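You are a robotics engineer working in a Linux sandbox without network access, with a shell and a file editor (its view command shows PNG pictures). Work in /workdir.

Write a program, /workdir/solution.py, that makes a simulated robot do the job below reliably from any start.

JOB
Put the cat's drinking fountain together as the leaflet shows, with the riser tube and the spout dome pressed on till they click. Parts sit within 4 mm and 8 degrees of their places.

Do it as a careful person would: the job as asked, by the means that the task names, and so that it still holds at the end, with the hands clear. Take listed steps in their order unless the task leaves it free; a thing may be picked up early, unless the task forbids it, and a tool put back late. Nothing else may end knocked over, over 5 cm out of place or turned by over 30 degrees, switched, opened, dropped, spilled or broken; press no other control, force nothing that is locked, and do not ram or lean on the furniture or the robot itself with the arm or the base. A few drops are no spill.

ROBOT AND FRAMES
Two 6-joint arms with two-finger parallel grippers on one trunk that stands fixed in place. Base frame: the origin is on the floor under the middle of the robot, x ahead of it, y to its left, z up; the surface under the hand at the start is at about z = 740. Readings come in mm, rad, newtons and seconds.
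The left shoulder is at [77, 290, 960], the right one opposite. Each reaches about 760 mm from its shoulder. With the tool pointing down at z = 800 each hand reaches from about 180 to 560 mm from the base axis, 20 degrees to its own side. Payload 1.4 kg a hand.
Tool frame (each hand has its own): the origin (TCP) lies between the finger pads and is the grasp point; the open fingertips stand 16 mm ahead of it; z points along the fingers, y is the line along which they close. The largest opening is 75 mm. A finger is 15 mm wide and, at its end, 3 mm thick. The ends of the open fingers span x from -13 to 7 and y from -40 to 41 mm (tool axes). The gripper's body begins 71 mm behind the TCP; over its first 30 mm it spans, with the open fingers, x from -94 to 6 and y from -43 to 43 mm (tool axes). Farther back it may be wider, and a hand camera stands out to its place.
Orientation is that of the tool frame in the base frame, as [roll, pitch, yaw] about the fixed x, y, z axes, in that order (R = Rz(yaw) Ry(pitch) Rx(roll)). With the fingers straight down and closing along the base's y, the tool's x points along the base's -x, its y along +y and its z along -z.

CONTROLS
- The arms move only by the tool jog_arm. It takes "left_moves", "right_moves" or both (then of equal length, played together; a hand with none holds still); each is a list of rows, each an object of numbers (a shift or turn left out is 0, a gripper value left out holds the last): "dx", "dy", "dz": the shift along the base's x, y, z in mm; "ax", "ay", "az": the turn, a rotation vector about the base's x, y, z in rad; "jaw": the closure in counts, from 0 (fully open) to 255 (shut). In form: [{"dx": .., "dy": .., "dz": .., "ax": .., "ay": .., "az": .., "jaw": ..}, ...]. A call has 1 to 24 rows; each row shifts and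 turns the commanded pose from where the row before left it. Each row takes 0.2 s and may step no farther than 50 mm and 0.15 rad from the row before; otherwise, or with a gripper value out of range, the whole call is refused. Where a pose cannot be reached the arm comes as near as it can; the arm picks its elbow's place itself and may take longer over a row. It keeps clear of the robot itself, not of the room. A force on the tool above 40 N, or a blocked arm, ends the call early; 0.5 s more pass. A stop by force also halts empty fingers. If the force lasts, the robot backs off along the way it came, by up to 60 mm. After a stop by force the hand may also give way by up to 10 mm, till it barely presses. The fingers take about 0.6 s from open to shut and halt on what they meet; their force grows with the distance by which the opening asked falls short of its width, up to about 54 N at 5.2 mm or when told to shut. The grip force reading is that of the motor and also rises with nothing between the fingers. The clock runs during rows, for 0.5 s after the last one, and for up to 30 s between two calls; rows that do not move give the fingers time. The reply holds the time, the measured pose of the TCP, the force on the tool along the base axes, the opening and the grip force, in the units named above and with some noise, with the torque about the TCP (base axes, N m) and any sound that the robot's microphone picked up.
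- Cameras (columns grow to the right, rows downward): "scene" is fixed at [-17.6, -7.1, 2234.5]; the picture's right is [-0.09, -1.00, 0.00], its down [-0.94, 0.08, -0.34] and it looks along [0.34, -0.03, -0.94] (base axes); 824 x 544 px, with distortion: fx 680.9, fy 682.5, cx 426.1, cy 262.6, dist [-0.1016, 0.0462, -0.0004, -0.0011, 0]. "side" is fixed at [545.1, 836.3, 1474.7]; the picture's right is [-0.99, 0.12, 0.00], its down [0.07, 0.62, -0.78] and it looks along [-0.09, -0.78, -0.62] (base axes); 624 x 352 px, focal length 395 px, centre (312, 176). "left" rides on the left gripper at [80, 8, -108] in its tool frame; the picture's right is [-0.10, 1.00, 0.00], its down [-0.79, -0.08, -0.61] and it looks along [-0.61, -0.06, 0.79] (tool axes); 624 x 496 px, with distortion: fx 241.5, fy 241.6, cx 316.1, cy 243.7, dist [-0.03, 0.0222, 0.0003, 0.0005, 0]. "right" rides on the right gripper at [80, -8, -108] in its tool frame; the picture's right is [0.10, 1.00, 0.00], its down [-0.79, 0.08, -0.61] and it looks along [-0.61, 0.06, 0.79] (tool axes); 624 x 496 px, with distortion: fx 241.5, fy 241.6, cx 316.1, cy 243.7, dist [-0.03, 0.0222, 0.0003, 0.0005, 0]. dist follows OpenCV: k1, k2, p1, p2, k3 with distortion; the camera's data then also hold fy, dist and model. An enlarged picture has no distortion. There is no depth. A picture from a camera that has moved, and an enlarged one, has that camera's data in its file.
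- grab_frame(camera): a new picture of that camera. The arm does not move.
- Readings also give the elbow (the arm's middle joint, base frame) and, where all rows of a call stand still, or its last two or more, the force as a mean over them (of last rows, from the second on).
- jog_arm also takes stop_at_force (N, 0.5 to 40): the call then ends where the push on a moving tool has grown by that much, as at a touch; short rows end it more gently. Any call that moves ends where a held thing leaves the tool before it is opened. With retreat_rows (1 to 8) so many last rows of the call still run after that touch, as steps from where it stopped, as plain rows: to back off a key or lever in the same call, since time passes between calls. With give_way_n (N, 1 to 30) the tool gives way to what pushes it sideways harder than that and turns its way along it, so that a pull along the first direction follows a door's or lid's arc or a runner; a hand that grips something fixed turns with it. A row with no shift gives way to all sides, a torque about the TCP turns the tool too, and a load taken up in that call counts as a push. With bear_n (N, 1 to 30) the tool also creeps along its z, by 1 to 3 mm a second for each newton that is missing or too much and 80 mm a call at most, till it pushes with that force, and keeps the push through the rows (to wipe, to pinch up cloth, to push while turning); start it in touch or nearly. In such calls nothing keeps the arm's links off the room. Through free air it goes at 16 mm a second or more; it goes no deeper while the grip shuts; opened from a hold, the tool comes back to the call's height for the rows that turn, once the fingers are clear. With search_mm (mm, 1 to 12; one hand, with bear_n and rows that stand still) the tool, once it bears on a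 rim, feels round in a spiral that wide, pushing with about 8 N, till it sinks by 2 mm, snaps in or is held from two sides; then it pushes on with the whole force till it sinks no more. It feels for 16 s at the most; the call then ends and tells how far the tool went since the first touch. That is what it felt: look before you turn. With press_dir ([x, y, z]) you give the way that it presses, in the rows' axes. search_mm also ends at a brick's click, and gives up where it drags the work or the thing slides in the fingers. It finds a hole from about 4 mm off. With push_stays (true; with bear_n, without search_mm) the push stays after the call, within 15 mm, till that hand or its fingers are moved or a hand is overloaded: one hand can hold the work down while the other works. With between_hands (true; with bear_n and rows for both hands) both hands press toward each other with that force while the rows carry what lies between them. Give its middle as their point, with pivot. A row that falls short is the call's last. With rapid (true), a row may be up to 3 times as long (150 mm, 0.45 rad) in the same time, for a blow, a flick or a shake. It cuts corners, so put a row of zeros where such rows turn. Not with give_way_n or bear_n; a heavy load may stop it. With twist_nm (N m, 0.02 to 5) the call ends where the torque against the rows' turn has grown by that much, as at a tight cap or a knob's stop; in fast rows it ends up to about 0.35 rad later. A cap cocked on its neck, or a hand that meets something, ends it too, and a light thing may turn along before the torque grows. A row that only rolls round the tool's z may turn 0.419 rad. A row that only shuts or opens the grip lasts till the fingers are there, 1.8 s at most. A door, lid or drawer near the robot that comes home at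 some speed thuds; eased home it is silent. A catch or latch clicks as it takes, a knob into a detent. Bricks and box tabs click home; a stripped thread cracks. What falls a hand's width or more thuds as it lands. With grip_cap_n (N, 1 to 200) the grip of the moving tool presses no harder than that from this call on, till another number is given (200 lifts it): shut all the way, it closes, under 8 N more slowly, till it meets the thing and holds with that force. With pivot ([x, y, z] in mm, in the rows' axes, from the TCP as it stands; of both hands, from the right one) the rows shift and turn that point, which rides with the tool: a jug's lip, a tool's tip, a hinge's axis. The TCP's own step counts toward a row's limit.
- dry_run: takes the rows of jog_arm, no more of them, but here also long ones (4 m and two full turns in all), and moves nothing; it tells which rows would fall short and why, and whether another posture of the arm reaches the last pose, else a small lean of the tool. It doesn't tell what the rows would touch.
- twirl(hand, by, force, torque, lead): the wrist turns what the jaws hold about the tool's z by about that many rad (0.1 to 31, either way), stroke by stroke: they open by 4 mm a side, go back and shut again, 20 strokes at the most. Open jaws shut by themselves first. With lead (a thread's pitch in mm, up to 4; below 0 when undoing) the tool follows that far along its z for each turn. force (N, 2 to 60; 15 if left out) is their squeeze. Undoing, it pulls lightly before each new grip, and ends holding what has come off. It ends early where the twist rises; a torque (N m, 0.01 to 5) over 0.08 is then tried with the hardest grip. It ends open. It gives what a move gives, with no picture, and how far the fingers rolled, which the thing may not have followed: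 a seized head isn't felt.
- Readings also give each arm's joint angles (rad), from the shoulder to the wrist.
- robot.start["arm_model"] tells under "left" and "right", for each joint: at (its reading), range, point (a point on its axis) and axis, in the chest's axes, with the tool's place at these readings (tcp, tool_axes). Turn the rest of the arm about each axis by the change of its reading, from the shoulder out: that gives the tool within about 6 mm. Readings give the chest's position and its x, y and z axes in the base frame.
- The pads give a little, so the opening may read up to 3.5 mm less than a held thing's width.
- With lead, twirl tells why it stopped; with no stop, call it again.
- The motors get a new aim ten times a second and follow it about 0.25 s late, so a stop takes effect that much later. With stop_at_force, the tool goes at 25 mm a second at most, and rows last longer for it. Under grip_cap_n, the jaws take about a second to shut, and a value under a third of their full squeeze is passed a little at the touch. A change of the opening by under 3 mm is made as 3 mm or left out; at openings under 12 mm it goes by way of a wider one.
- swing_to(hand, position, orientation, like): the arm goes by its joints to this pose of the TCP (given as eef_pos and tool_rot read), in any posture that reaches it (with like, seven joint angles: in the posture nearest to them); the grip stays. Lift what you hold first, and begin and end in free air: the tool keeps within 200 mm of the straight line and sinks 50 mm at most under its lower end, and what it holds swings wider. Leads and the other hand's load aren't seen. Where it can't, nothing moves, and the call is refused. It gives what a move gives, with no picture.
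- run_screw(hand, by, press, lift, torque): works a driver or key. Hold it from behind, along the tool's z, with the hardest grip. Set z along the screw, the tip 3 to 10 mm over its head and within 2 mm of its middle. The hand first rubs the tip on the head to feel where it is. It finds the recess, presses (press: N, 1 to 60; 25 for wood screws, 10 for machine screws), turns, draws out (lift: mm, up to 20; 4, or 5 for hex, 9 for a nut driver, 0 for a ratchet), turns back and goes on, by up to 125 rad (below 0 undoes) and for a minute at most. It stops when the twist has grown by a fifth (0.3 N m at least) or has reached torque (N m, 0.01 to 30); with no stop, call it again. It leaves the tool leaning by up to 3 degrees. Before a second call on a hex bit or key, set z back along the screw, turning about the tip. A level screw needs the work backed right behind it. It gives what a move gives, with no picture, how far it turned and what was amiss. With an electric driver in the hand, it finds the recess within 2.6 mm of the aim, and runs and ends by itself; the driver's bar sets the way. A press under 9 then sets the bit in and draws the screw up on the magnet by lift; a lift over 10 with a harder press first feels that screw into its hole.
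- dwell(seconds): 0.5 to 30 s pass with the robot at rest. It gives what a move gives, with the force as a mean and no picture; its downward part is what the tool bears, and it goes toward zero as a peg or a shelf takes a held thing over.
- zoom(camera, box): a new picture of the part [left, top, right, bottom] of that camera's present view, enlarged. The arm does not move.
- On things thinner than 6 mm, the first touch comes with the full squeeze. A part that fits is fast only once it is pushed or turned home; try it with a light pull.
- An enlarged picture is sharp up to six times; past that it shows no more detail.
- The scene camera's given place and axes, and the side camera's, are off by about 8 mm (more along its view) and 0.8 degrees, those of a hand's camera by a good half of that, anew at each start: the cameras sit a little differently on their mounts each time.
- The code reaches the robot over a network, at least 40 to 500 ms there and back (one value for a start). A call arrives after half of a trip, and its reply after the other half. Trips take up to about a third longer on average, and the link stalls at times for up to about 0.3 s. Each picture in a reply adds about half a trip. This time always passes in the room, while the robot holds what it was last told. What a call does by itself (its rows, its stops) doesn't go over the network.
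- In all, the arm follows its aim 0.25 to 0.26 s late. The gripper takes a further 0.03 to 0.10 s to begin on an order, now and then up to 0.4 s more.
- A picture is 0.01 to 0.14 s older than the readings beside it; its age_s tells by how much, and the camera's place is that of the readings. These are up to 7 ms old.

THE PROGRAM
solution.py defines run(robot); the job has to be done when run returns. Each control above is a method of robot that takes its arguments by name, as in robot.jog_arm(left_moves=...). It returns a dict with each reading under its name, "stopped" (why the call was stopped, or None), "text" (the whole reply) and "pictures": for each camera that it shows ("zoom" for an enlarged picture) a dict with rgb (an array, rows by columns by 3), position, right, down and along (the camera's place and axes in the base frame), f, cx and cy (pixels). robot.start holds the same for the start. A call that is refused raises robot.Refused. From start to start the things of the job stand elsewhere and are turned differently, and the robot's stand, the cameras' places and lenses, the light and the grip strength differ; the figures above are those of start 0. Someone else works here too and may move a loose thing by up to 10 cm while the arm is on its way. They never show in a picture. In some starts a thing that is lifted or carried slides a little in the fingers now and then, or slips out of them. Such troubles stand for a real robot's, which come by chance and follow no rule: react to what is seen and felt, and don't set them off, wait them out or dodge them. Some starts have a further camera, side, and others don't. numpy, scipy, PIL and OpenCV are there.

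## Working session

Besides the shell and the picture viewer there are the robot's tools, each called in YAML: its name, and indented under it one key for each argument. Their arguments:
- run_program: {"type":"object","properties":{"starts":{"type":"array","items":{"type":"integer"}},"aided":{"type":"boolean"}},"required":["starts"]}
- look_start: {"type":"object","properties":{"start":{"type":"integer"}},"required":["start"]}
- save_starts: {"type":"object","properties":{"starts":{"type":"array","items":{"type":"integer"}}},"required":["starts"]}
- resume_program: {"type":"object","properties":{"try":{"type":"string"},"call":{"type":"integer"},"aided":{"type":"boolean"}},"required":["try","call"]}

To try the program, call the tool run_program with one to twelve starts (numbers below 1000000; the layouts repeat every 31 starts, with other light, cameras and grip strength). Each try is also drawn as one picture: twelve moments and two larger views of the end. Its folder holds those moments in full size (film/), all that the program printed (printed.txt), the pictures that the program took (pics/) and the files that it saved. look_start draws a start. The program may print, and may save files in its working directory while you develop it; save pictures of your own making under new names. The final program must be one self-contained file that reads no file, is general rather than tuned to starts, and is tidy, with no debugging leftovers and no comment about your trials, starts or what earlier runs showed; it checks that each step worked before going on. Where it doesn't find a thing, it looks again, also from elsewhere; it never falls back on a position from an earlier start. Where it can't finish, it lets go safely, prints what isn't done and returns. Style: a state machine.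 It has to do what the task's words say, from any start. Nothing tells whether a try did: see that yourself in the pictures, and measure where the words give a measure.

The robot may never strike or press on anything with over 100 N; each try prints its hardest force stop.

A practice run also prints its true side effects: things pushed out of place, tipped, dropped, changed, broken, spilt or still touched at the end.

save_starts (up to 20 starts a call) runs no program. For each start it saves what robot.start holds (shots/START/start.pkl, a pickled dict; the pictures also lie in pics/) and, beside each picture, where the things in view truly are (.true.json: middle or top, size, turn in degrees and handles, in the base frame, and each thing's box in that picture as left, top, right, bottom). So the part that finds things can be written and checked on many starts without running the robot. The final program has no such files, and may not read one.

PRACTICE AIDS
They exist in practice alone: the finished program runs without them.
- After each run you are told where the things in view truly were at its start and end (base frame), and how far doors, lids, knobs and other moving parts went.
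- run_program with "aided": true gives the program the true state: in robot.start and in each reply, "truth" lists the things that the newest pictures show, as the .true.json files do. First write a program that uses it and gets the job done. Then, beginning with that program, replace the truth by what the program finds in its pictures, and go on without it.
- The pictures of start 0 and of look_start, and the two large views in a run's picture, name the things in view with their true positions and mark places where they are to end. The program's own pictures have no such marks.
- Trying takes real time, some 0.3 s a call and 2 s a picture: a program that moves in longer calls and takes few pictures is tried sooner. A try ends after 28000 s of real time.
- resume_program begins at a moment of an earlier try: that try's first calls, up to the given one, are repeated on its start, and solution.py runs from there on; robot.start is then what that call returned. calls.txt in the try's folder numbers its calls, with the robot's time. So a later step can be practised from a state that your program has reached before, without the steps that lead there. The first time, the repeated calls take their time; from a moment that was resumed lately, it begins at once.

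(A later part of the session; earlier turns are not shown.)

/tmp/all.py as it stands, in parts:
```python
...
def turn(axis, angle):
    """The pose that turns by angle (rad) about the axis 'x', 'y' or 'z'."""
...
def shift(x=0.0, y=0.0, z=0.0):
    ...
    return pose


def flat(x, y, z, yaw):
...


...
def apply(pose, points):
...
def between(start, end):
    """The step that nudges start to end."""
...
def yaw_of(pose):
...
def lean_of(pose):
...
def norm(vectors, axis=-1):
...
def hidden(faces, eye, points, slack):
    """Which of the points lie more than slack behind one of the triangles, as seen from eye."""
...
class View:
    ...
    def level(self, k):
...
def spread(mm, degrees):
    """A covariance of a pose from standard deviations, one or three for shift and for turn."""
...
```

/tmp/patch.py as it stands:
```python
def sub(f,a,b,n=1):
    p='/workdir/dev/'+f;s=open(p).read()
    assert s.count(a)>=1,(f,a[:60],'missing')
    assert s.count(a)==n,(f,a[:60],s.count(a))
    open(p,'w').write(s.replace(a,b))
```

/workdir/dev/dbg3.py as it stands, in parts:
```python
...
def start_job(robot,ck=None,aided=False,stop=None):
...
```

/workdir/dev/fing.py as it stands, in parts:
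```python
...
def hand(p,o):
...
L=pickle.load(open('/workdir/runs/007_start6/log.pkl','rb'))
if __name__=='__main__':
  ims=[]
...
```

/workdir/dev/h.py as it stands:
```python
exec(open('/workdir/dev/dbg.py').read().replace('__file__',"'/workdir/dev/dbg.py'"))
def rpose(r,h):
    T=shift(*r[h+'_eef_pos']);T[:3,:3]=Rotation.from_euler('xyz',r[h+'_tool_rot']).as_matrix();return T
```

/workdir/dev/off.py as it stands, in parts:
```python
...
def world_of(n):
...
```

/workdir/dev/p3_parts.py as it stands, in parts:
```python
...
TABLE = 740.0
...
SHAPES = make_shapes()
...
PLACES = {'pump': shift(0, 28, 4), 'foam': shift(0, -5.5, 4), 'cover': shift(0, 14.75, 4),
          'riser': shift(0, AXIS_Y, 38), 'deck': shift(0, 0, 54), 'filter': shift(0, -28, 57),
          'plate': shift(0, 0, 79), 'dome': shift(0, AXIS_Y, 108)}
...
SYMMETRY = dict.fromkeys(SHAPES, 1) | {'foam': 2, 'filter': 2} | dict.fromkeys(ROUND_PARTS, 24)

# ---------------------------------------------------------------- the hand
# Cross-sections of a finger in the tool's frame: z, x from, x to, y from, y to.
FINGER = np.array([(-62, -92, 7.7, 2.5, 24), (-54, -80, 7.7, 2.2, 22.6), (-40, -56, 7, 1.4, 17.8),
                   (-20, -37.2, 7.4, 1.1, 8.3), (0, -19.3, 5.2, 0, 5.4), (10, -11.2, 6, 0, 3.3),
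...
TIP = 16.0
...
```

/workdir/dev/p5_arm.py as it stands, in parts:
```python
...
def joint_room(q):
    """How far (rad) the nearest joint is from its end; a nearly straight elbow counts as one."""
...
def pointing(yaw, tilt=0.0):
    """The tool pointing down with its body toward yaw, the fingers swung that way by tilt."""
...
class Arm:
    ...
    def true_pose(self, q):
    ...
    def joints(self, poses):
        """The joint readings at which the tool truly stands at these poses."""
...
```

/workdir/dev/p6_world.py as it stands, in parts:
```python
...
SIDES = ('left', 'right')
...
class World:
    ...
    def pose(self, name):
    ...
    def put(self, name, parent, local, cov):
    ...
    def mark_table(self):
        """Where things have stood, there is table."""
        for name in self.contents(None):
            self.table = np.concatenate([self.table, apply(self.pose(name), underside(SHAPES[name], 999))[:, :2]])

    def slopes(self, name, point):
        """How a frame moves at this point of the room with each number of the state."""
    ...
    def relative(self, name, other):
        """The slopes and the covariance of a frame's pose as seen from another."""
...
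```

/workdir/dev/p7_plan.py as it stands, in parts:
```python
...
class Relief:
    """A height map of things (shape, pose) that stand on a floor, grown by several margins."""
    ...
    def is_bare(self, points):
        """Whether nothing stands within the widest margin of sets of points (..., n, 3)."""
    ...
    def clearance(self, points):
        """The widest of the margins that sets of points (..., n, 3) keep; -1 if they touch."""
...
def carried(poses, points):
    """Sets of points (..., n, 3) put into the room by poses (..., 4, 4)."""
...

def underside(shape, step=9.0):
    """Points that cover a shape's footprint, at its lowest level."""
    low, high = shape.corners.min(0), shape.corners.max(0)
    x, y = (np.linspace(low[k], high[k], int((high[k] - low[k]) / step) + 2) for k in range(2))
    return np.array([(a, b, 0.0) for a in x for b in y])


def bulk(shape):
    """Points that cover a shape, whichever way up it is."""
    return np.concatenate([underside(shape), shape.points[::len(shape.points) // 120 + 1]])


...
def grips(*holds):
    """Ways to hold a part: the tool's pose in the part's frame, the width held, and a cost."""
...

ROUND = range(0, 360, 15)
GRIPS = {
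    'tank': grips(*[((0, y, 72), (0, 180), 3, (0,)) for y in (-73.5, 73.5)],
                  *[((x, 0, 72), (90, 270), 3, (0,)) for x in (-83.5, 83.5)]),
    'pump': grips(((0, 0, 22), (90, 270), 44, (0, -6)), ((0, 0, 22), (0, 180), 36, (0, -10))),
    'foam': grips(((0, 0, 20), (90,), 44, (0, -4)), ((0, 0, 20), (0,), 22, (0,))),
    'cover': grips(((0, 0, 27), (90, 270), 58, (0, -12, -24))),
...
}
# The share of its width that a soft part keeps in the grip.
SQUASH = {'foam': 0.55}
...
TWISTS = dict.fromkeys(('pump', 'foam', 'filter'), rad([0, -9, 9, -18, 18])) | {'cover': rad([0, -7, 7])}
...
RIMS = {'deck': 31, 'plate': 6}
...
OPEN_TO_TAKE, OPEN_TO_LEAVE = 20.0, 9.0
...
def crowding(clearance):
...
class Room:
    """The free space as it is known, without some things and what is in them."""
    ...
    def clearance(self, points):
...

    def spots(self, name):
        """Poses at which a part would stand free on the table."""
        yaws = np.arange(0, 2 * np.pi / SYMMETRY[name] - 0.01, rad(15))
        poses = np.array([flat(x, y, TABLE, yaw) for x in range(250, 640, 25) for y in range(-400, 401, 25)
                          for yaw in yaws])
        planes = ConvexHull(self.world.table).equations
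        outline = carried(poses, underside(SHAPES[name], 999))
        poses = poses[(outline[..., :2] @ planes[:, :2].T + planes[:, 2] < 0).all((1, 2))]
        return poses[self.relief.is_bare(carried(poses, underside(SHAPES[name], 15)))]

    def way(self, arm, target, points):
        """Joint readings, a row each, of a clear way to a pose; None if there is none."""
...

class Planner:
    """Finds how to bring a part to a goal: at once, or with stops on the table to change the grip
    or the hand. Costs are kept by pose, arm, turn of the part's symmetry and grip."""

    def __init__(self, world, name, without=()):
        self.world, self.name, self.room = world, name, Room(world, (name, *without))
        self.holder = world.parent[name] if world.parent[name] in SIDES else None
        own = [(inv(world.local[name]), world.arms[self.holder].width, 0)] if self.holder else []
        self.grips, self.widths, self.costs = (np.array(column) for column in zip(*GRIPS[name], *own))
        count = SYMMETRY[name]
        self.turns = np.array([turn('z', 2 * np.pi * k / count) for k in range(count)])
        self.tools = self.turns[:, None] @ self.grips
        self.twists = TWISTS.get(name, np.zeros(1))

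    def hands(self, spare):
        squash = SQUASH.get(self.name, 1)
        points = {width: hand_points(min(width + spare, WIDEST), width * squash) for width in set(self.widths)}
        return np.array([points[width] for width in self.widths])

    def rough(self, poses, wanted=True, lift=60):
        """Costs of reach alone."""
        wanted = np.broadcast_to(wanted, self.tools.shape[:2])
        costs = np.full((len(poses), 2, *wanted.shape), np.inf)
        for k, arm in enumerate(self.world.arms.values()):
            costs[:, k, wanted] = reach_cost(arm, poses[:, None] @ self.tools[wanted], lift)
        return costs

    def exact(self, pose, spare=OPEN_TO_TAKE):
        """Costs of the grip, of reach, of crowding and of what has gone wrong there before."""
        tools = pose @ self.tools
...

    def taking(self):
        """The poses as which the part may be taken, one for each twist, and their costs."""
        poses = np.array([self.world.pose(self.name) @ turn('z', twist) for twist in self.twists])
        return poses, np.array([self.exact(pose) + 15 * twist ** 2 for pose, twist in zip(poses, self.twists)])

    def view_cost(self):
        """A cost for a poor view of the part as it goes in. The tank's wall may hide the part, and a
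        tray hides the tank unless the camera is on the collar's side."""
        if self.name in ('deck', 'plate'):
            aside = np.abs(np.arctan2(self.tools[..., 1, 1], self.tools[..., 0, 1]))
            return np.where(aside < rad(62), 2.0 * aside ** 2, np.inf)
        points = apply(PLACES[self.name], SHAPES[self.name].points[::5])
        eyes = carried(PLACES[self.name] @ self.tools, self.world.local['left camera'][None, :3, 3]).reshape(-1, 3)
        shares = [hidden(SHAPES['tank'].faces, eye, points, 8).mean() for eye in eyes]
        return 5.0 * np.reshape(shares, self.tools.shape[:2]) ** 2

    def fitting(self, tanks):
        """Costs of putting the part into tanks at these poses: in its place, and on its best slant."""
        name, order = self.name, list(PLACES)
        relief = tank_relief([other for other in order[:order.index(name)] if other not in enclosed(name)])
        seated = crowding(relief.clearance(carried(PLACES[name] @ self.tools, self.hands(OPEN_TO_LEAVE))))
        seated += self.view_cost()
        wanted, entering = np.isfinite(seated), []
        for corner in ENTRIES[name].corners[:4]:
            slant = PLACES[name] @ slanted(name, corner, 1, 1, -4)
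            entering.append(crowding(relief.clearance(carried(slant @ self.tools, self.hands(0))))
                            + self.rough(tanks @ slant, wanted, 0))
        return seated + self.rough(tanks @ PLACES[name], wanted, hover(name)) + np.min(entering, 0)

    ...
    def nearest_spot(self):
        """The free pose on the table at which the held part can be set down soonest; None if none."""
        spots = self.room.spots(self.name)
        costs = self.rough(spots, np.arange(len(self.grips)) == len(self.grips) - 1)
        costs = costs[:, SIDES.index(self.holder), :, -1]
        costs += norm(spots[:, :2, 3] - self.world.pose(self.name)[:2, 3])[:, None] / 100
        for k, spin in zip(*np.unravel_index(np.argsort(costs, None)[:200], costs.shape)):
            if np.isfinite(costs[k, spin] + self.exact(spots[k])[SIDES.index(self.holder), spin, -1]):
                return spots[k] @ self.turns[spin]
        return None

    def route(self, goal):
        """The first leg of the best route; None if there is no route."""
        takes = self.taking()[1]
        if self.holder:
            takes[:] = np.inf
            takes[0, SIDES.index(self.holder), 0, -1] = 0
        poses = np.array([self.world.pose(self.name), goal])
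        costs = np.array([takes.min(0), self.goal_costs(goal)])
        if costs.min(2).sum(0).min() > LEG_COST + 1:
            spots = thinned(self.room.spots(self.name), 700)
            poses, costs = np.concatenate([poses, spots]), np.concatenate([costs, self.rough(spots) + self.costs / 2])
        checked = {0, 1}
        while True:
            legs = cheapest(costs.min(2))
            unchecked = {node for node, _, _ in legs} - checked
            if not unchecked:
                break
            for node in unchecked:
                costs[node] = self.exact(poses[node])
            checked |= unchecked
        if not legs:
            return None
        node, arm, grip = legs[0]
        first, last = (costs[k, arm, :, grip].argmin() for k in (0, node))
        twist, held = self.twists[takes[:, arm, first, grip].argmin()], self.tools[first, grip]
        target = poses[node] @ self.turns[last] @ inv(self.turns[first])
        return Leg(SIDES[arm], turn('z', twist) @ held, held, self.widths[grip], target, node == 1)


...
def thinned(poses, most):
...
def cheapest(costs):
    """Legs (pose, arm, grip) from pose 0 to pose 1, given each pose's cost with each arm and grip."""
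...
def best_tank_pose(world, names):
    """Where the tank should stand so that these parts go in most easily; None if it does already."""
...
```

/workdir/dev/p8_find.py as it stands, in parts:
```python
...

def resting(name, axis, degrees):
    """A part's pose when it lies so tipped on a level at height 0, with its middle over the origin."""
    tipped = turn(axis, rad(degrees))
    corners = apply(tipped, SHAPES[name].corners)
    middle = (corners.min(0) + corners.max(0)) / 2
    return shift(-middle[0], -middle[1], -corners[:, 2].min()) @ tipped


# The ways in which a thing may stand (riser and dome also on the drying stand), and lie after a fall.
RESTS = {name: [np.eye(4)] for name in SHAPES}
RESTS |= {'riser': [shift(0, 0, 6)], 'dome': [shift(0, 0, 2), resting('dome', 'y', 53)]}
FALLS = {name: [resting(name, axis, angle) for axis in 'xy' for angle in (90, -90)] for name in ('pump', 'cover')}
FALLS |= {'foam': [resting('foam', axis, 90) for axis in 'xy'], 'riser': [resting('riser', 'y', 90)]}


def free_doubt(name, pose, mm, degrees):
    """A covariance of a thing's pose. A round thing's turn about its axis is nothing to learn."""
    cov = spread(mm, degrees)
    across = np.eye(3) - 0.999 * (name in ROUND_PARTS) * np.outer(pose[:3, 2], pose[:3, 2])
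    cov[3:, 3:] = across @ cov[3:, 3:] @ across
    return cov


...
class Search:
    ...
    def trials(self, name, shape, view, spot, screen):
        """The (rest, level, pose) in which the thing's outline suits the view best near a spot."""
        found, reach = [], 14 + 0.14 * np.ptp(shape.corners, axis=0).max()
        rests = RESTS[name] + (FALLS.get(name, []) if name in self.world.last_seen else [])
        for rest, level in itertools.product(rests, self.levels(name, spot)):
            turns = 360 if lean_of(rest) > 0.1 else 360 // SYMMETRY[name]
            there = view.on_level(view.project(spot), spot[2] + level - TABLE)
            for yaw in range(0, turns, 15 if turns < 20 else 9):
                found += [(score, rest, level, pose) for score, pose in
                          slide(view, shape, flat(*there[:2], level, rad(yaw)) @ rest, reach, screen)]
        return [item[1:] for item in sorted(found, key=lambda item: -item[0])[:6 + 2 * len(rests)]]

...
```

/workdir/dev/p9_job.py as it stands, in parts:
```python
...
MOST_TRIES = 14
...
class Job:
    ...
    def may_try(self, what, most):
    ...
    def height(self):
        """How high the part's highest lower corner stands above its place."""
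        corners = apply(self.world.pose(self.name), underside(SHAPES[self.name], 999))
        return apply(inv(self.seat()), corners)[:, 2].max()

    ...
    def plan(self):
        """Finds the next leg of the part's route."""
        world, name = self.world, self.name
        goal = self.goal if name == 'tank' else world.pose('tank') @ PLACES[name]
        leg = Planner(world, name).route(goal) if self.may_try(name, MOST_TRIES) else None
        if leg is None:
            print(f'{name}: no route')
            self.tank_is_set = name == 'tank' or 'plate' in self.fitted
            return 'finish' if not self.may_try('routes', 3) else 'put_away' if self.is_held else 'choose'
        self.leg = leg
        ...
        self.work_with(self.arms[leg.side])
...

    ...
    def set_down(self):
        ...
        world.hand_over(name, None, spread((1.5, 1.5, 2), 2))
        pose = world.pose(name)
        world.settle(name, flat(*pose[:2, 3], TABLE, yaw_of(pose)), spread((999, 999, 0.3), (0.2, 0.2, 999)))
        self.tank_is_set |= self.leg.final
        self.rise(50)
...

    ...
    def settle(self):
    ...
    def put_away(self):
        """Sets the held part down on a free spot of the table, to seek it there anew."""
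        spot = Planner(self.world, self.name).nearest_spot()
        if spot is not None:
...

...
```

```bash
cd /workdir && cat > /tmp/p4.py <<'E'
exec(open('/tmp/patch.py').read())
# rests move to the parts
f='p8_find.py'
a=open('/workdir/dev/'+f).read();i=a.index('def resting(');j=a.index('def free_doubt')
sub(f,a[i:j],'')
f='p3_parts.py'
sub(f,'''
# ---------------------------------------------------------------- the hand
''','''

def resting(name, axis, degrees):
    """A part's pose when it lies so tipped on a level at height 0, with its middle over the origin."""
    tipped = turn(axis, rad(degrees))
    corners = apply(tipped, SHAPES[name].corners)
    middle = (corners.min(0) + corners.max(0)) / 2
    return shift(-middle[0], -middle[1], -corners[:, 2].min()) @ tipped


# The ways in which a thing may stand (riser and dome also on the drying stand), and lie after a fall.
RESTS = {name: [np.eye(4)] for name in SHAPES}
RESTS |= {'riser': [shift(0, 0, 6)], 'dome': [shift(0, 0, 2), resting('dome', 'y', 53)]}
SIDEWAYS = [('x', 90), ('y', 90), ('x', -90), ('y', -90)]
FALLS = {'pump': SIDEWAYS + [('x', 152)], 'cover': SIDEWAYS + [('x', 180)], 'foam': SIDEWAYS[:2],
         'filter': [('x', 90), ('x', 180)], 'riser': [('y', 90)], 'dome': [('y', 90), ('y', 180)]}
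FALLS = {name: [resting(name, *way) for way in FALLS.get(name, ())] for name in SHAPES}
# Foam and riser are the same either way up: the pose that turns them over.
FLIPS = {'foam': shift(0, 0, 30) @ turn('y', np.pi), 'riser': shift(0, 0, 85) @ turn('y', np.pi)}

# ---------------------------------------------------------------- the hand
''')
f='p8_find.py'
sub(f,"(FALLS.get(name, []) if name in self.world.last_seen else [])","(FALLS[name] if name in self.world.last_seen else [])")
sub(f,"turns = 360 if lean_of(rest) > 0.1 else 360 // SYMMETRY[name]","turns = 360 // symmetry(name, rest)")
f='p3_parts.py'
sub(f,'''def resting(name''','''def symmetry(name, rest):
    """Into how many equal turns about the upright a part that rests so looks the same."""
    return SYMMETRY[name] if abs(rest[2, 2]) > 0.99 else 1


def resting(name''')

f='p7_plan.py'
sub(f,'''ROUND = range(0, 360, 15)
''','''def all_round(middle, yaws, width, depth=5.0, tilts=range(-180, 180, 5)):
    """Grips from all sides of one closing line, with the fingertips depth past it."""
    return [(flat(*middle, rad(yaw)) @ pointing(0, rad(tilt)) @ shift(0.5, 0, depth - TIP), width, 1.0)
            for yaw in yaws for tilt in tilts]


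def by_rim(half_x, half_y, z):
    """Grips on a tray's thin wall."""
    return grips(*[((0, y, z), (0, 180), 3, (-55, 0)) for y in (-half_y, half_y)],
                 *[((x, 0, z), (90, 270), 3, (-45, 0)) for x in (-half_x, half_x)])


ROUND = range(0, 360, 15)
''')
sub(f,'''# The share of its width''','''# Grips that serve only to bring a part nearer, or to set it upright after a fall.
SPARE_GRIPS = {
    'tank': [], 'deck': by_rim(79, 69, 12), 'plate': by_rim(83.5, 73.5, 18),
    'pump': all_round((0, 0, 18), (90, 270), 44) + all_round((0, 0, 18), (0, 180), 36),
    'foam': all_round((0, 0, 15), (90,), 44) + all_round((0, 0, 15), (0,), 22),
    'cover': all_round((0, 0, 22), (90, 270), 58),
    'riser': all_round((0, 0, 55), (0,), 16, 4.0, range(-125, 130, 5)),
    'filter': all_round((0, 0, 9), (0,), 46),
    'dome': all_round((0, 0, 20.5), (0,), 50, 7.0),
}
# The share of its width''')
sub(f,'''    def spots(self, name):
        """Poses at which a part would stand free on the table."""
        yaws = np.arange(0, 2 * np.pi / SYMMETRY[name] - 0.01, rad(15))
        poses = np.array([flat(x, y, TABLE, yaw) for x in range(250, 640, 25) for y in range(-400, 401, 25)
                          for yaw in yaws])
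        planes = ConvexHull(self.world.table).equations
        outline = carried(poses, underside(SHAPES[name], 999))
        poses = poses[(outline[..., :2] @ planes[:, :2].T + planes[:, 2] < 0).all((1, 2))]
        return poses[self.relief.is_bare(carried(poses, underside(SHAPES[name], 15)))]
''','''    def spots(self, name, rest=np.eye(4)):
        """Poses at which a part would rest free on the table."""
        yaws = np.arange(0, 2 * np.pi / symmetry(name, rest) - 0.01, rad(15))
        poses = np.array([flat(x, y, TABLE, yaw) for x in range(250, 640, 25) for y in range(-400, 401, 25)
                          for yaw in yaws])
        planes, corners = ConvexHull(self.world.table).equations, apply(rest, SHAPES[name].corners)
        outline = carried(poses, underside(corners, 999))
        poses = poses[(outline[..., :2] @ planes[:, :2].T + planes[:, 2] < 0).all((1, 2))]
        return poses[self.relief.is_bare(carried(poses, underside(corners, 15)))] @ rest
''')
sub(f,'''def underside(shape, step=9.0):
    """Points that cover a shape's footprint, at its lowest level."""
    low, high = shape.corners.min(0), shape.corners.max(0)
''','''def underside(corners, step=9.0):
    """Points that cover the footprint of a body with these corners, at height 0."""
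    low, high = corners.min(0), corners.max(0)
''')
sub(f,"np.concatenate([underside(shape), ","np.concatenate([underside(shape.corners), ")
sub('p6_world.py',"            self.table = np.concatenate([self.table, apply(self.pose(name), underside(SHAPES[name], 999))[:, :2]])",
"            footprint = apply(self.pose(name), underside(SHAPES[name].corners, 999))\n            self.table = np.concatenate([self.table, footprint[:, :2]])")
sub('p9_job.py',"underside(SHAPES[self.name], 999)","underside(SHAPES[self.name].corners, 999)")
a=open('/workdir/dev/'+f).read();i=a.index('class Planner:');j=a.index('    def hands(self')
sub(f,a[i:j],'''class Planner:
    """Finds how to bring a part to a goal: at once, or with stops on the table to change the grip
    or the hand. Costs are kept by pose, arm, turn of the part's symmetry and grip. A thorough
    planner also uses the spare grips, and lays the part down in any way."""

    def __init__(self, world, name, without=(), thorough=False):
        self.world, self.name, self.room = world, name, Room(world, (name, *without))
        self.holder = world.parent[name] if world.parent[name] in SIDES else None
        spare = SPARE_GRIPS[name] * thorough
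        own = [(inv(world.local[name]), world.arms[self.holder].width, 0)] if self.holder else []
        self.grips, self.widths, self.costs = (np.array(column) for column in zip(*spare, *GRIPS[name], *own))
        self.is_spare = np.arange(len(self.grips)) < len(spare)
        count = SYMMETRY[name]
        self.turns = np.array([turn('z', 2 * np.pi * k / count) for k in range(count)])
        self.tools = self.turns[:, None] @ self.grips
        self.rests = [np.eye(4)] + (RESTS[name][1:] + FALLS[name]) * thorough
        if lean_of(world.pose(name)) < rad(20):
            self.guises = [(turn('z', twist), 15 * twist ** 2) for twist in TWISTS.get(name, [0])]
        else:
            self.guises = [(np.eye(4), 0)] + ([(FLIPS[name], 0)] if name in FLIPS else [])

''')
a=open('/workdir/dev/'+f).read();i=a.index('    def taking(self');j=a.index('    def view_cost')
sub(f,a[i:j],'''    def taking(self):
        """The poses as which the part may be taken, askew or turned over, and their costs."""
        poses = np.array([self.world.pose(self.name) @ guise for guise, _ in self.guises])
        return poses, np.array([self.exact(pose) + cost for pose, (_, cost) in zip(poses, self.guises)])

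    def stops(self, most, wanted=True):
        """Some free poses on the table, and their costs as far as the reach and the table tell."""
        poses, costs, hands = [], [], self.hands(OPEN_TO_TAKE)
        for rest in self.rests:
            lowest = carried(rest @ self.tools, hands)[..., 2].min(-1)
            poses.append(thinned(self.room.spots(self.name, rest), most))
            costs.append(self.rough(poses[-1], wanted & (lowest > 1.4)) + self.costs / 2)
        return np.concatenate(poses), np.concatenate(costs)

''')
sub(f,'''        seated += self.view_cost()
''','''        seated += self.view_cost() + np.where(self.is_spare, np.inf, 0)
''')
sub(f,'''        spots = self.room.spots(self.name)
        costs = self.rough(spots, np.arange(len(self.grips)) == len(self.grips) - 1)
        costs = costs[:, SIDES.index(self.holder), :, -1]
        costs += norm(spots[:, :2, 3] - self.world.pose(self.name)[:2, 3])[:, None] / 100
''','''        spots, costs = self.stops(1500, np.arange(len(self.grips)) == len(self.grips) - 1)
        costs = costs[:, SIDES.index(self.holder), :, -1] + 3 * (1 - spots[:, 2, 2:3])
        costs += norm(spots[:, :2, 3] - self.world.pose(self.name)[:2, 3])[:, None] / 100
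''')
sub(f,'''            spots = thinned(self.room.spots(self.name), 700)
            poses, costs = np.concatenate([poses, spots]), np.concatenate([costs, self.rough(spots) + self.costs / 2])
        checked = {0, 1}
        while True:
            legs = cheapest(costs.min(2))
''','''            poses, costs = (np.concatenate(pair) for pair in zip((poses, costs), self.stops(700)))
        checked, least = {0, 1}, costs.min(2)
        while True:
            legs = cheapest(least)
''')
sub(f,'''                costs[node] = self.exact(poses[node])
''','''                costs[node] = self.exact(poses[node])
                least[node] = costs[node].min(1)
''')
sub(f,'''        twist, held = self.twists[takes[:, arm, first, grip].argmin()], self.tools[first, grip]
''','''        (guise, _), held = self.guises[takes[:, arm, first, grip].argmin()], self.tools[first, grip]
''')
sub(f,"turn('z', twist) @ held, held","guise @ held, held")
sub(f,'''        points = apply(PLACES[self.name], SHAPES[self.name].points[::5])
        eyes = carried(PLACES[self.name] @ self.tools, self.world.local['left camera'][None, :3, 3]).reshape(-1, 3)
        shares = [hidden(SHAPES['tank'].faces, eye, points, 8).mean() for eye in eyes]
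        return 5.0 * np.reshape(shares, self.tools.shape[:2]) ** 2
''','''        points, shares = apply(PLACES[self.name], SHAPES[self.name].points[::5]), np.ones(self.tools.shape[:2])
        for spin, grip in itertools.product(range(len(self.turns)), np.flatnonzero(~self.is_spare)):
            eye = (PLACES[self.name] @ self.tools[spin, grip] @ self.world.local['left camera'])[:3, 3]
            shares[spin, grip] = hidden(SHAPES['tank'].faces, eye, points, 8).mean()
        return 5.0 * shares ** 2
''')
f='p9_job.py'
sub(f,'''        leg = Planner(world, name).route(goal) if self.may_try(name, MOST_TRIES) else None
        if leg is None:
''','''        routes = (Planner(world, name, thorough=thorough).route(goal) for thorough in (False, True))
        leg = next(filter(None, routes), None) if self.may_try(name, MOST_TRIES) else None
        if leg is None:
''')
sub(f,'''        pose = world.pose(name)
        world.settle(name, flat(*pose[:2, 3], TABLE, yaw_of(pose)), spread((999, 999, 0.3), (0.2, 0.2, 999)))
''','''        world.settle(name, self.leg.target, spread((999, 999, 0.3), (0.2, 0.2, 999)))
''')
sub(f,"spot = Planner(self.world, self.name).nearest_spot()","spot = Planner(self.world, self.name, thorough=True).nearest_spot()")
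E
python /tmp/p4.py && cat > /tmp/t3.py <<'E'
exec(open('/workdir/dev/off.py').read())
d=lambda T:'(%.0f,%.0f|%.0f|%.0f)'%(T[0,3],T[1,3],deg(yaw_of(T)),deg(lean_of(T)))
def chain(w,name):
    out=[];t0=time.time()
    for k in range(5):
        goal=w.pose('tank')@PLACES[name]
        leg=Planner(w,name).route(goal) or Planner(w,name,thorough=True).route(goal)
        if leg is None: out.append('NONE');break
        a=w.arms[leg.side];T0=w.pose(name)@leg.take;T1=leg.target@leg.grip
        tl=lambda T:deg(np.arctan2(-T[2,0],-T[2,2]))
        out.append('%s w%d %.0f>%.0f r%.2f %.2f'%(leg.side[0],leg.width,tl(T0),tl(T1),joint_room(a.joints(T0)),joint_room(a.joints(T1)))+('' if leg.final else ' '+d(leg.target)))
        w.put(name,None,leg.target,spread(1,1))
        if leg.final: break
    return ' ; '.join(out)+' %.0fs'%(time.time()-t0)
if __name__=='__main__':
  for n in map(int,sys.argv[1:]):
    w=world_of(n);P=best_tank_pose(w,list(PLACES));rng=np.random.default_rng(n)
    if P is not None: w.put('tank',None,P,spread(1,1))
    print('start',n)
    for name in PLACES:
        if name in RIMS: print(' ',name,chain(w,name))
        for rest in FALLS[name]:
            s=Room(w,[name]).spots(name,rest);s=s[(norm(s[:,:2,3]-w.pose('tank')[:2,3])<260)&(s[:,0,3]>300)];T=s[rng.integers(len(s))]
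            w.put(name,None,T,spread(1,1));print(' ',name,d(T),chain(w,name),flush=True)
        w.put(name,'tank',PLACES[name],spread(1,1))
E
(OMP_NUM_THREADS=1 python /tmp/t3.py 5 > /tmp/o1 2>&1 &  OMP_NUM_THREADS=1 python /tmp/t3.py 18 > /tmp/o2 2>&1; wait); cat /tmp/o1 /tmp/o2
```

```text
start 5
  pump (622,-194|-75|90) r w44 45>45 r0.57 0.34 (581,-203|-15|90) ; r w44 -42>48 r0.33 0.41 (425,200|150|0) ; l w44 24>24 r0.67 0.32 28s
  pump (647,-181|165|90) r w36 45>45 r0.43 0.38 (416,216|-135|90) ; l w36 -42>48 r0.40 0.55 (400,225|30|0) ; l w44 24>24 r0.82 0.32 13s
  pump (420,212|120|90) l w44 55>-35 r0.58 0.48 (400,275|15|0) ; l w44 24>24 r0.75 0.32 7s
  pump (605,-186|-150|90) r w36 40>40 r0.43 0.25 (425,152|-90|90) ; l w36 -42>48 r0.57 0.46 (425,175|165|0) ; l w44 24>24 r0.32 0.32 12s
  pump (569,-281|135|152) r w36 55>-35 r0.77 0.27 (525,-298|-90|90) ; r w36 -35>55 r0.19 0.12 (425,200|180|0) ; l w44 24>24 r0.27 0.32 6s
  foam (589,-196|-75|90) NONE 1s
  foam (589,221|165|90) l w22 55>-35 r0.75 0.36 (400,200|45|0) ; l w44 48>48 r0.47 0.54 4s
  cover (510,167|-30|90) l w58 25>25 r0.40 0.66 (445,75|-90|90) ; l w58 55>-35 r0.71 0.56 (425,150|150|0) ; l w58 36>36 r0.43 0.46 5s
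  cover (611,189|-45|90) NONE 2s
  cover (442,90|60|90) l w58 55>-35 r0.52 0.48 (425,175|-15|0) ; l w58 36>36 r0.35 0.46 3s
  cover (481,145|-165|90) NONE 2s
  cover (550,-250|0|180) r w58 -30>60 r0.21 0.39 (425,180|180|90) ; l w58 -42>48 r0.65 0.72 (500,150|30|0) ; l w58 36>36 r0.63 0.46 4s
  riser (534,-261|15|90) r w16 35>-55 r0.60 0.54 (400,-25|150|0) ; r w16 24>24 r0.45 0.32 2s
  deck l w28 24>24 r0.24 0.33 0s
  filter (523,166|165|90) NONE 1s
  filter (450,150|0|180) NONE 1s
  plate r w3 48>48 r0.29 0.34 (475,200|15|0) ; l w32 36>36 r0.66 0.49 2s
  dome (440,-116|-150|90) r w50 55>-35 r0.51 0.31 (575,-225|90|0) ; r w50 36>36 r0.49 0.45 8s
  dome (400,150|0|180) l w50 50>-40 r0.49 0.42 (416,85|-120|90) ; l w50 -42>48 r0.36 0.50 8s
start 18
  pump (530,86|60|90) l w44 20>20 r0.27 0.36 (331,-103|-15|90) ; r w44 55>-35 r0.38 0.64 (350,-250|30|0) ; r w44 0>0 r0.82 0.34 46s
  pump (491,-191|135|90) r w36 -5>-5 r0.35 0.74 (366,-241|135|90) ; r w36 -42>48 r0.47 0.31 (375,-225|90|0) ; r w44 0>0 r0.70 0.34 28s
  pump (334,-209|-135|90) r w44 -25>-25 r0.35 0.52 (370,-186|60|90) ; r w44 50>-40 r0.55 0.71 (275,-125|45|0) ; r w44 0>0 r0.71 0.34 63s
  pump (544,-178|105|90) r w36 0>0 r0.21 0.49 (284,-109|135|90) ; r w36 -42>48 r0.60 0.77 (500,-175|-165|0) ; r w44 0>0 r0.39 0.34 24s
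  pump (557,29|-60|152) l w36 55>-35 r0.40 0.36 (366,291|-135|90) ; r w36 55>-35 r0.33 0.59 (275,-175|150|0) ; r w44 0>0 r0.75 0.34 16s
  foam (362,-218|60|90) NONE 1s
  foam (414,-196|-165|90) r w22 20>20 r0.81 0.42 (538,-118|-150|90) ; r w22 55>-35 r0.80 0.78 (275,-100|120|0) ; l w44 12>12 r0.41 0.53 18s
  cover (344,-145|-75|90) r w58 20>20 r0.67 0.40 (505,-81|-15|90) ; r w58 55>-35 r0.66 0.78 (300,-125|-150|0) ; l w58 12>12 r0.36 0.49 4s
  cover (536,236|45|90) NONE 2s
  cover (592,-115|120|90) r w58 55>-35 r0.69 0.69 (300,-125|-150|0) ; l w58 12>12 r0.36 0.49 2s
  cover (511,-111|135|90) NONE 2s
  cover (500,175|0|180) l w58 -35>55 r0.28 0.83 (290,-108|-150|90) ; r w58 -54>36 r0.62 0.43 (350,175|-60|0) ; l w58 12>12 r0.83 0.49 6s
  riser (537,-96|150|90) r w16 5>5 r0.22 0.76 (254,-13|-60|90) ; r w16 -25>65 r0.55 0.38 (450,-200|0|0) ; r w16 12>12 r0.58 0.34 45s
  deck l w28 -15>-15 r0.55 0.21 0s
  filter (494,119|135|90) NONE 1s
  filter (525,-150|0|180) NONE 1s
  plate r w32 -15>-15 r0.17 0.30 0s
  dome (484,-140|120|90) r w50 0>-37 r0.60 0.67 (350,-236|-75|53) ; r w50 -29>24 r0.77 0.41 4s
  dome (525,-150|0|180) r w50 -35>55 r0.39 0.61 (250,208|0|90) ; l w50 -42>48 r0.51 0.47 24s
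```

```bash
cd /workdir && cat > /tmp/p5.py <<'E'
exec(open('/tmp/patch.py').read())
f='p7_plan.py'
sub(f,"all_round((0, 0, 15), (90,), 44) + all_round((0, 0, 15), (0,), 22)","all_round((0, 5, 21), (90, 270), 44) + all_round((0, 0, 21), (0,), 22)")
sub(f,"""    'filter': all_round((0, 0, 9), (0,), 46),
""","")
sub(f,"'tank': [], 'deck': by_rim","'deck': by_rim")
sub(f,"SPARE_GRIPS[name] * thorough","SPARE_GRIPS.get(name, []) * thorough")
sub(f,"all_round((0, 0, 18), (90, 270), 44) + all_round((0, 0, 18), (0, 180), 36)","all_round((0, 0, 21), (90, 270), 44) + all_round((0, 0, 21), (0, 180), 36)")
sub(f,'''        poses, costs, hands = [], [], self.hands(OPEN_TO_TAKE)
        for rest in self.rests:
            lowest = carried(rest @ self.tools, hands)[..., 2].min(-1)
            poses.append(thinned(self.room.spots(self.name, rest), most))
            costs.append(self.rough(poses[-1], wanted & (lowest > 1.4)) + self.costs / 2)
''','''        poses, costs, bare = [], [], Relief([], 0, size=(1, 1))
        for rest in self.rests:
            lying = self.costs / 2 + crowding(bare.clearance(carried(rest @ self.tools, self.hands(OPEN_TO_TAKE))))
            poses.append(thinned(self.room.spots(self.name, rest), most))
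            costs.append(self.rough(poses[-1], wanted & np.isfinite(lying)) + lying)
''')
sub('p3_parts.py',"""         'filter': [('x', 90), ('x', 180)], 'riser'""","""         'riser'""")
E
python /tmp/p5.py; (OMP_NUM_THREADS=1 python /tmp/t3.py 5 > /tmp/o1 2>&1 &  OMP_NUM_THREADS=1 python /tmp/t3.py 18 > /tmp/o2 2>&1; wait); cat /tmp/o1 /tmp/o2 | grep -E "foam|riser|dome|pump" | cut -c1-200
cat > solution.py <<'E'
for _f in('h','dbg2','dbg3'): exec(open('/workdir/dev/%s.py'%_f).read())
def run(robot): start_job(robot)
E
```

```text
  pump (622,-194|-75|90) r w44 40>40 r0.52 0.32 (581,-203|-15|90) ; r w44 -42>48 r0.33 0.41 (425,200|150|0) ; l w44 24>24 r0.67 0.32 6s
  pump (647,-181|165|90) r w36 45>45 r0.43 0.39 (416,216|-135|90) ; l w36 -42>48 r0.40 0.55 (400,225|30|0) ; l w44 24>24 r0.82 0.32 7s
  pump (420,212|120|90) l w44 50>-40 r0.61 0.38 (400,275|15|0) ; l w44 24>24 r0.75 0.32 7s
  pump (605,-186|-150|90) r w36 45>45 r0.48 0.31 (425,152|-90|90) ; l w36 -42>48 r0.57 0.46 (425,175|165|0) ; l w44 24>24 r0.32 0.32 9s
  pump (569,-281|135|152) NONE 4s
  foam (589,-196|-75|90) r w44 25>25 r0.42 0.35 (554,-236|-15|90) ; r w44 -35>55 r0.40 0.40 (400,225|120|0) ; l w44 48>48 r0.56 0.54 7s
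  foam (589,221|165|90) l w22 55>-35 r0.76 0.36 (400,200|45|0) ; l w44 48>48 r0.47 0.54 3s
  riser (534,-261|15|90) r w16 35>-55 r0.60 0.54 (400,-25|150|0) ; r w16 24>24 r0.45 0.32 3s
  dome (529,184|105|90) l w50 -42>48 r0.29 0.50 0s
  dome (425,200|0|180) l w50 50>-40 r0.47 0.42 (416,85|-120|90) ; l w50 -42>48 r0.36 0.50 6s
  pump (530,86|60|90) l w44 20>20 r0.25 0.56 (264,-80|30|90) ; r w44 -42>48 r0.81 0.47 (400,-225|30|0) ; r w44 0>0 r0.69 0.34 7s
  pump (491,-191|135|90) r w36 -5>-5 r0.36 0.75 (366,-241|135|90) ; r w36 -42>48 r0.47 0.31 (375,-225|90|0) ; r w44 0>0 r0.70 0.34 6s
  pump (334,-209|-135|90) r w44 -25>-25 r0.33 0.53 (370,-186|60|90) ; r w44 50>-40 r0.55 0.71 (275,-125|45|0) ; r w44 0>0 r0.71 0.34 10s
  pump (544,-178|105|90) r w36 0>0 r0.21 0.48 (284,-109|135|90) ; r w36 -42>48 r0.60 0.77 (500,-175|-165|0) ; r w44 0>0 r0.39 0.34 8s
  pump (557,29|-60|152) NONE 4s
  foam (362,-218|60|90) l w44 50>-40 r0.39 0.65 (375,250|150|0) ; l w44 12>12 r0.80 0.53 3s
  foam (414,-196|-165|90) r w22 15>15 r0.78 0.35 (540,-125|180|90) ; r w22 55>-35 r0.79 0.78 (275,-100|120|0) ; l w44 12>12 r0.41 0.53 6s
  riser (537,-96|150|90) r w16 5>5 r0.22 0.76 (254,-13|-60|90) ; r w16 -25>65 r0.55 0.38 (450,-200|0|0) ; r w16 12>12 r0.58 0.34 8s
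  dome (488,-188|-45|90) r w50 0>37 r0.50 0.70 (340,-190|-60|53) ; r w50 -29>24 r0.57 0.41 7s
  dome (500,200|0|180) l w50 50>-40 r0.78 0.68 (250,208|-90|90) ; l w50 -42>48 r0.51 0.47 6s
```

```bash
cd /workdir && sed -i 's/all_round((0, 0, 21), (90, 270), 44) + all_round((0, 0, 21), (0, 180), 36)/all_round((0, 0, 19), (90, 270), 44) + all_round((0, 0, 19), (0, 180), 36)/' dev/p7_plan.py && cat > /tmp/t4.py <<'E'
exec(open('/workdir/dev/off.py').read())
w=world_of(4);a=w.arms['left']
print(np.sqrt(np.diag(w.relative('left',None)[1])));print(deg(np.sqrt(np.diag(w.cov)[:6])))
print(a.slopes((0,0,0),a.q));print(np.array([between(a.pose,a.true_pose(a.q+s)) for s in np.eye(6)*1e-5]).T/1e-5)
a.travel=1;w.age('left');print(np.sqrt(np.diag(w.relative('left camera',None)[1])))
E
python /tmp/t4.py
```

```text
[6.1  5.97 4.72 0.03 0.03 0.04]
[1.23 0.9  0.86 1.43 1.82 2.1 ]
[[-194.4    12.19 -186.02 -180.67  109.36   -0.15]
 [ 174.2    10.67 -162.75 -158.06 -124.62   43.99]
 [   0.   -239.11 -220.78   31.35  -31.6     0.77]
 [   0.     -0.66   -0.66   -0.66   -0.75   -0.01]
 [   0.      0.75    0.75    0.75   -0.66    0.02]
 [   1.     -0.     -0.     -0.     -0.01   -1.  ]]
[[-194.4    12.19 -186.02 -180.67  109.36   -0.15]
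 [ 174.2    10.67 -162.75 -158.06 -124.62   43.99]
 [   0.   -239.11 -220.78   31.35  -31.6     0.77]
 [   0.     -0.66   -0.66   -0.66   -0.75   -0.01]
 [   0.      0.75    0.75    0.75   -0.66    0.02]
 [   1.     -0.     -0.     -0.     -0.01   -1.  ]]
[6.62 6.98 6.73 0.03 0.03 0.04]
```

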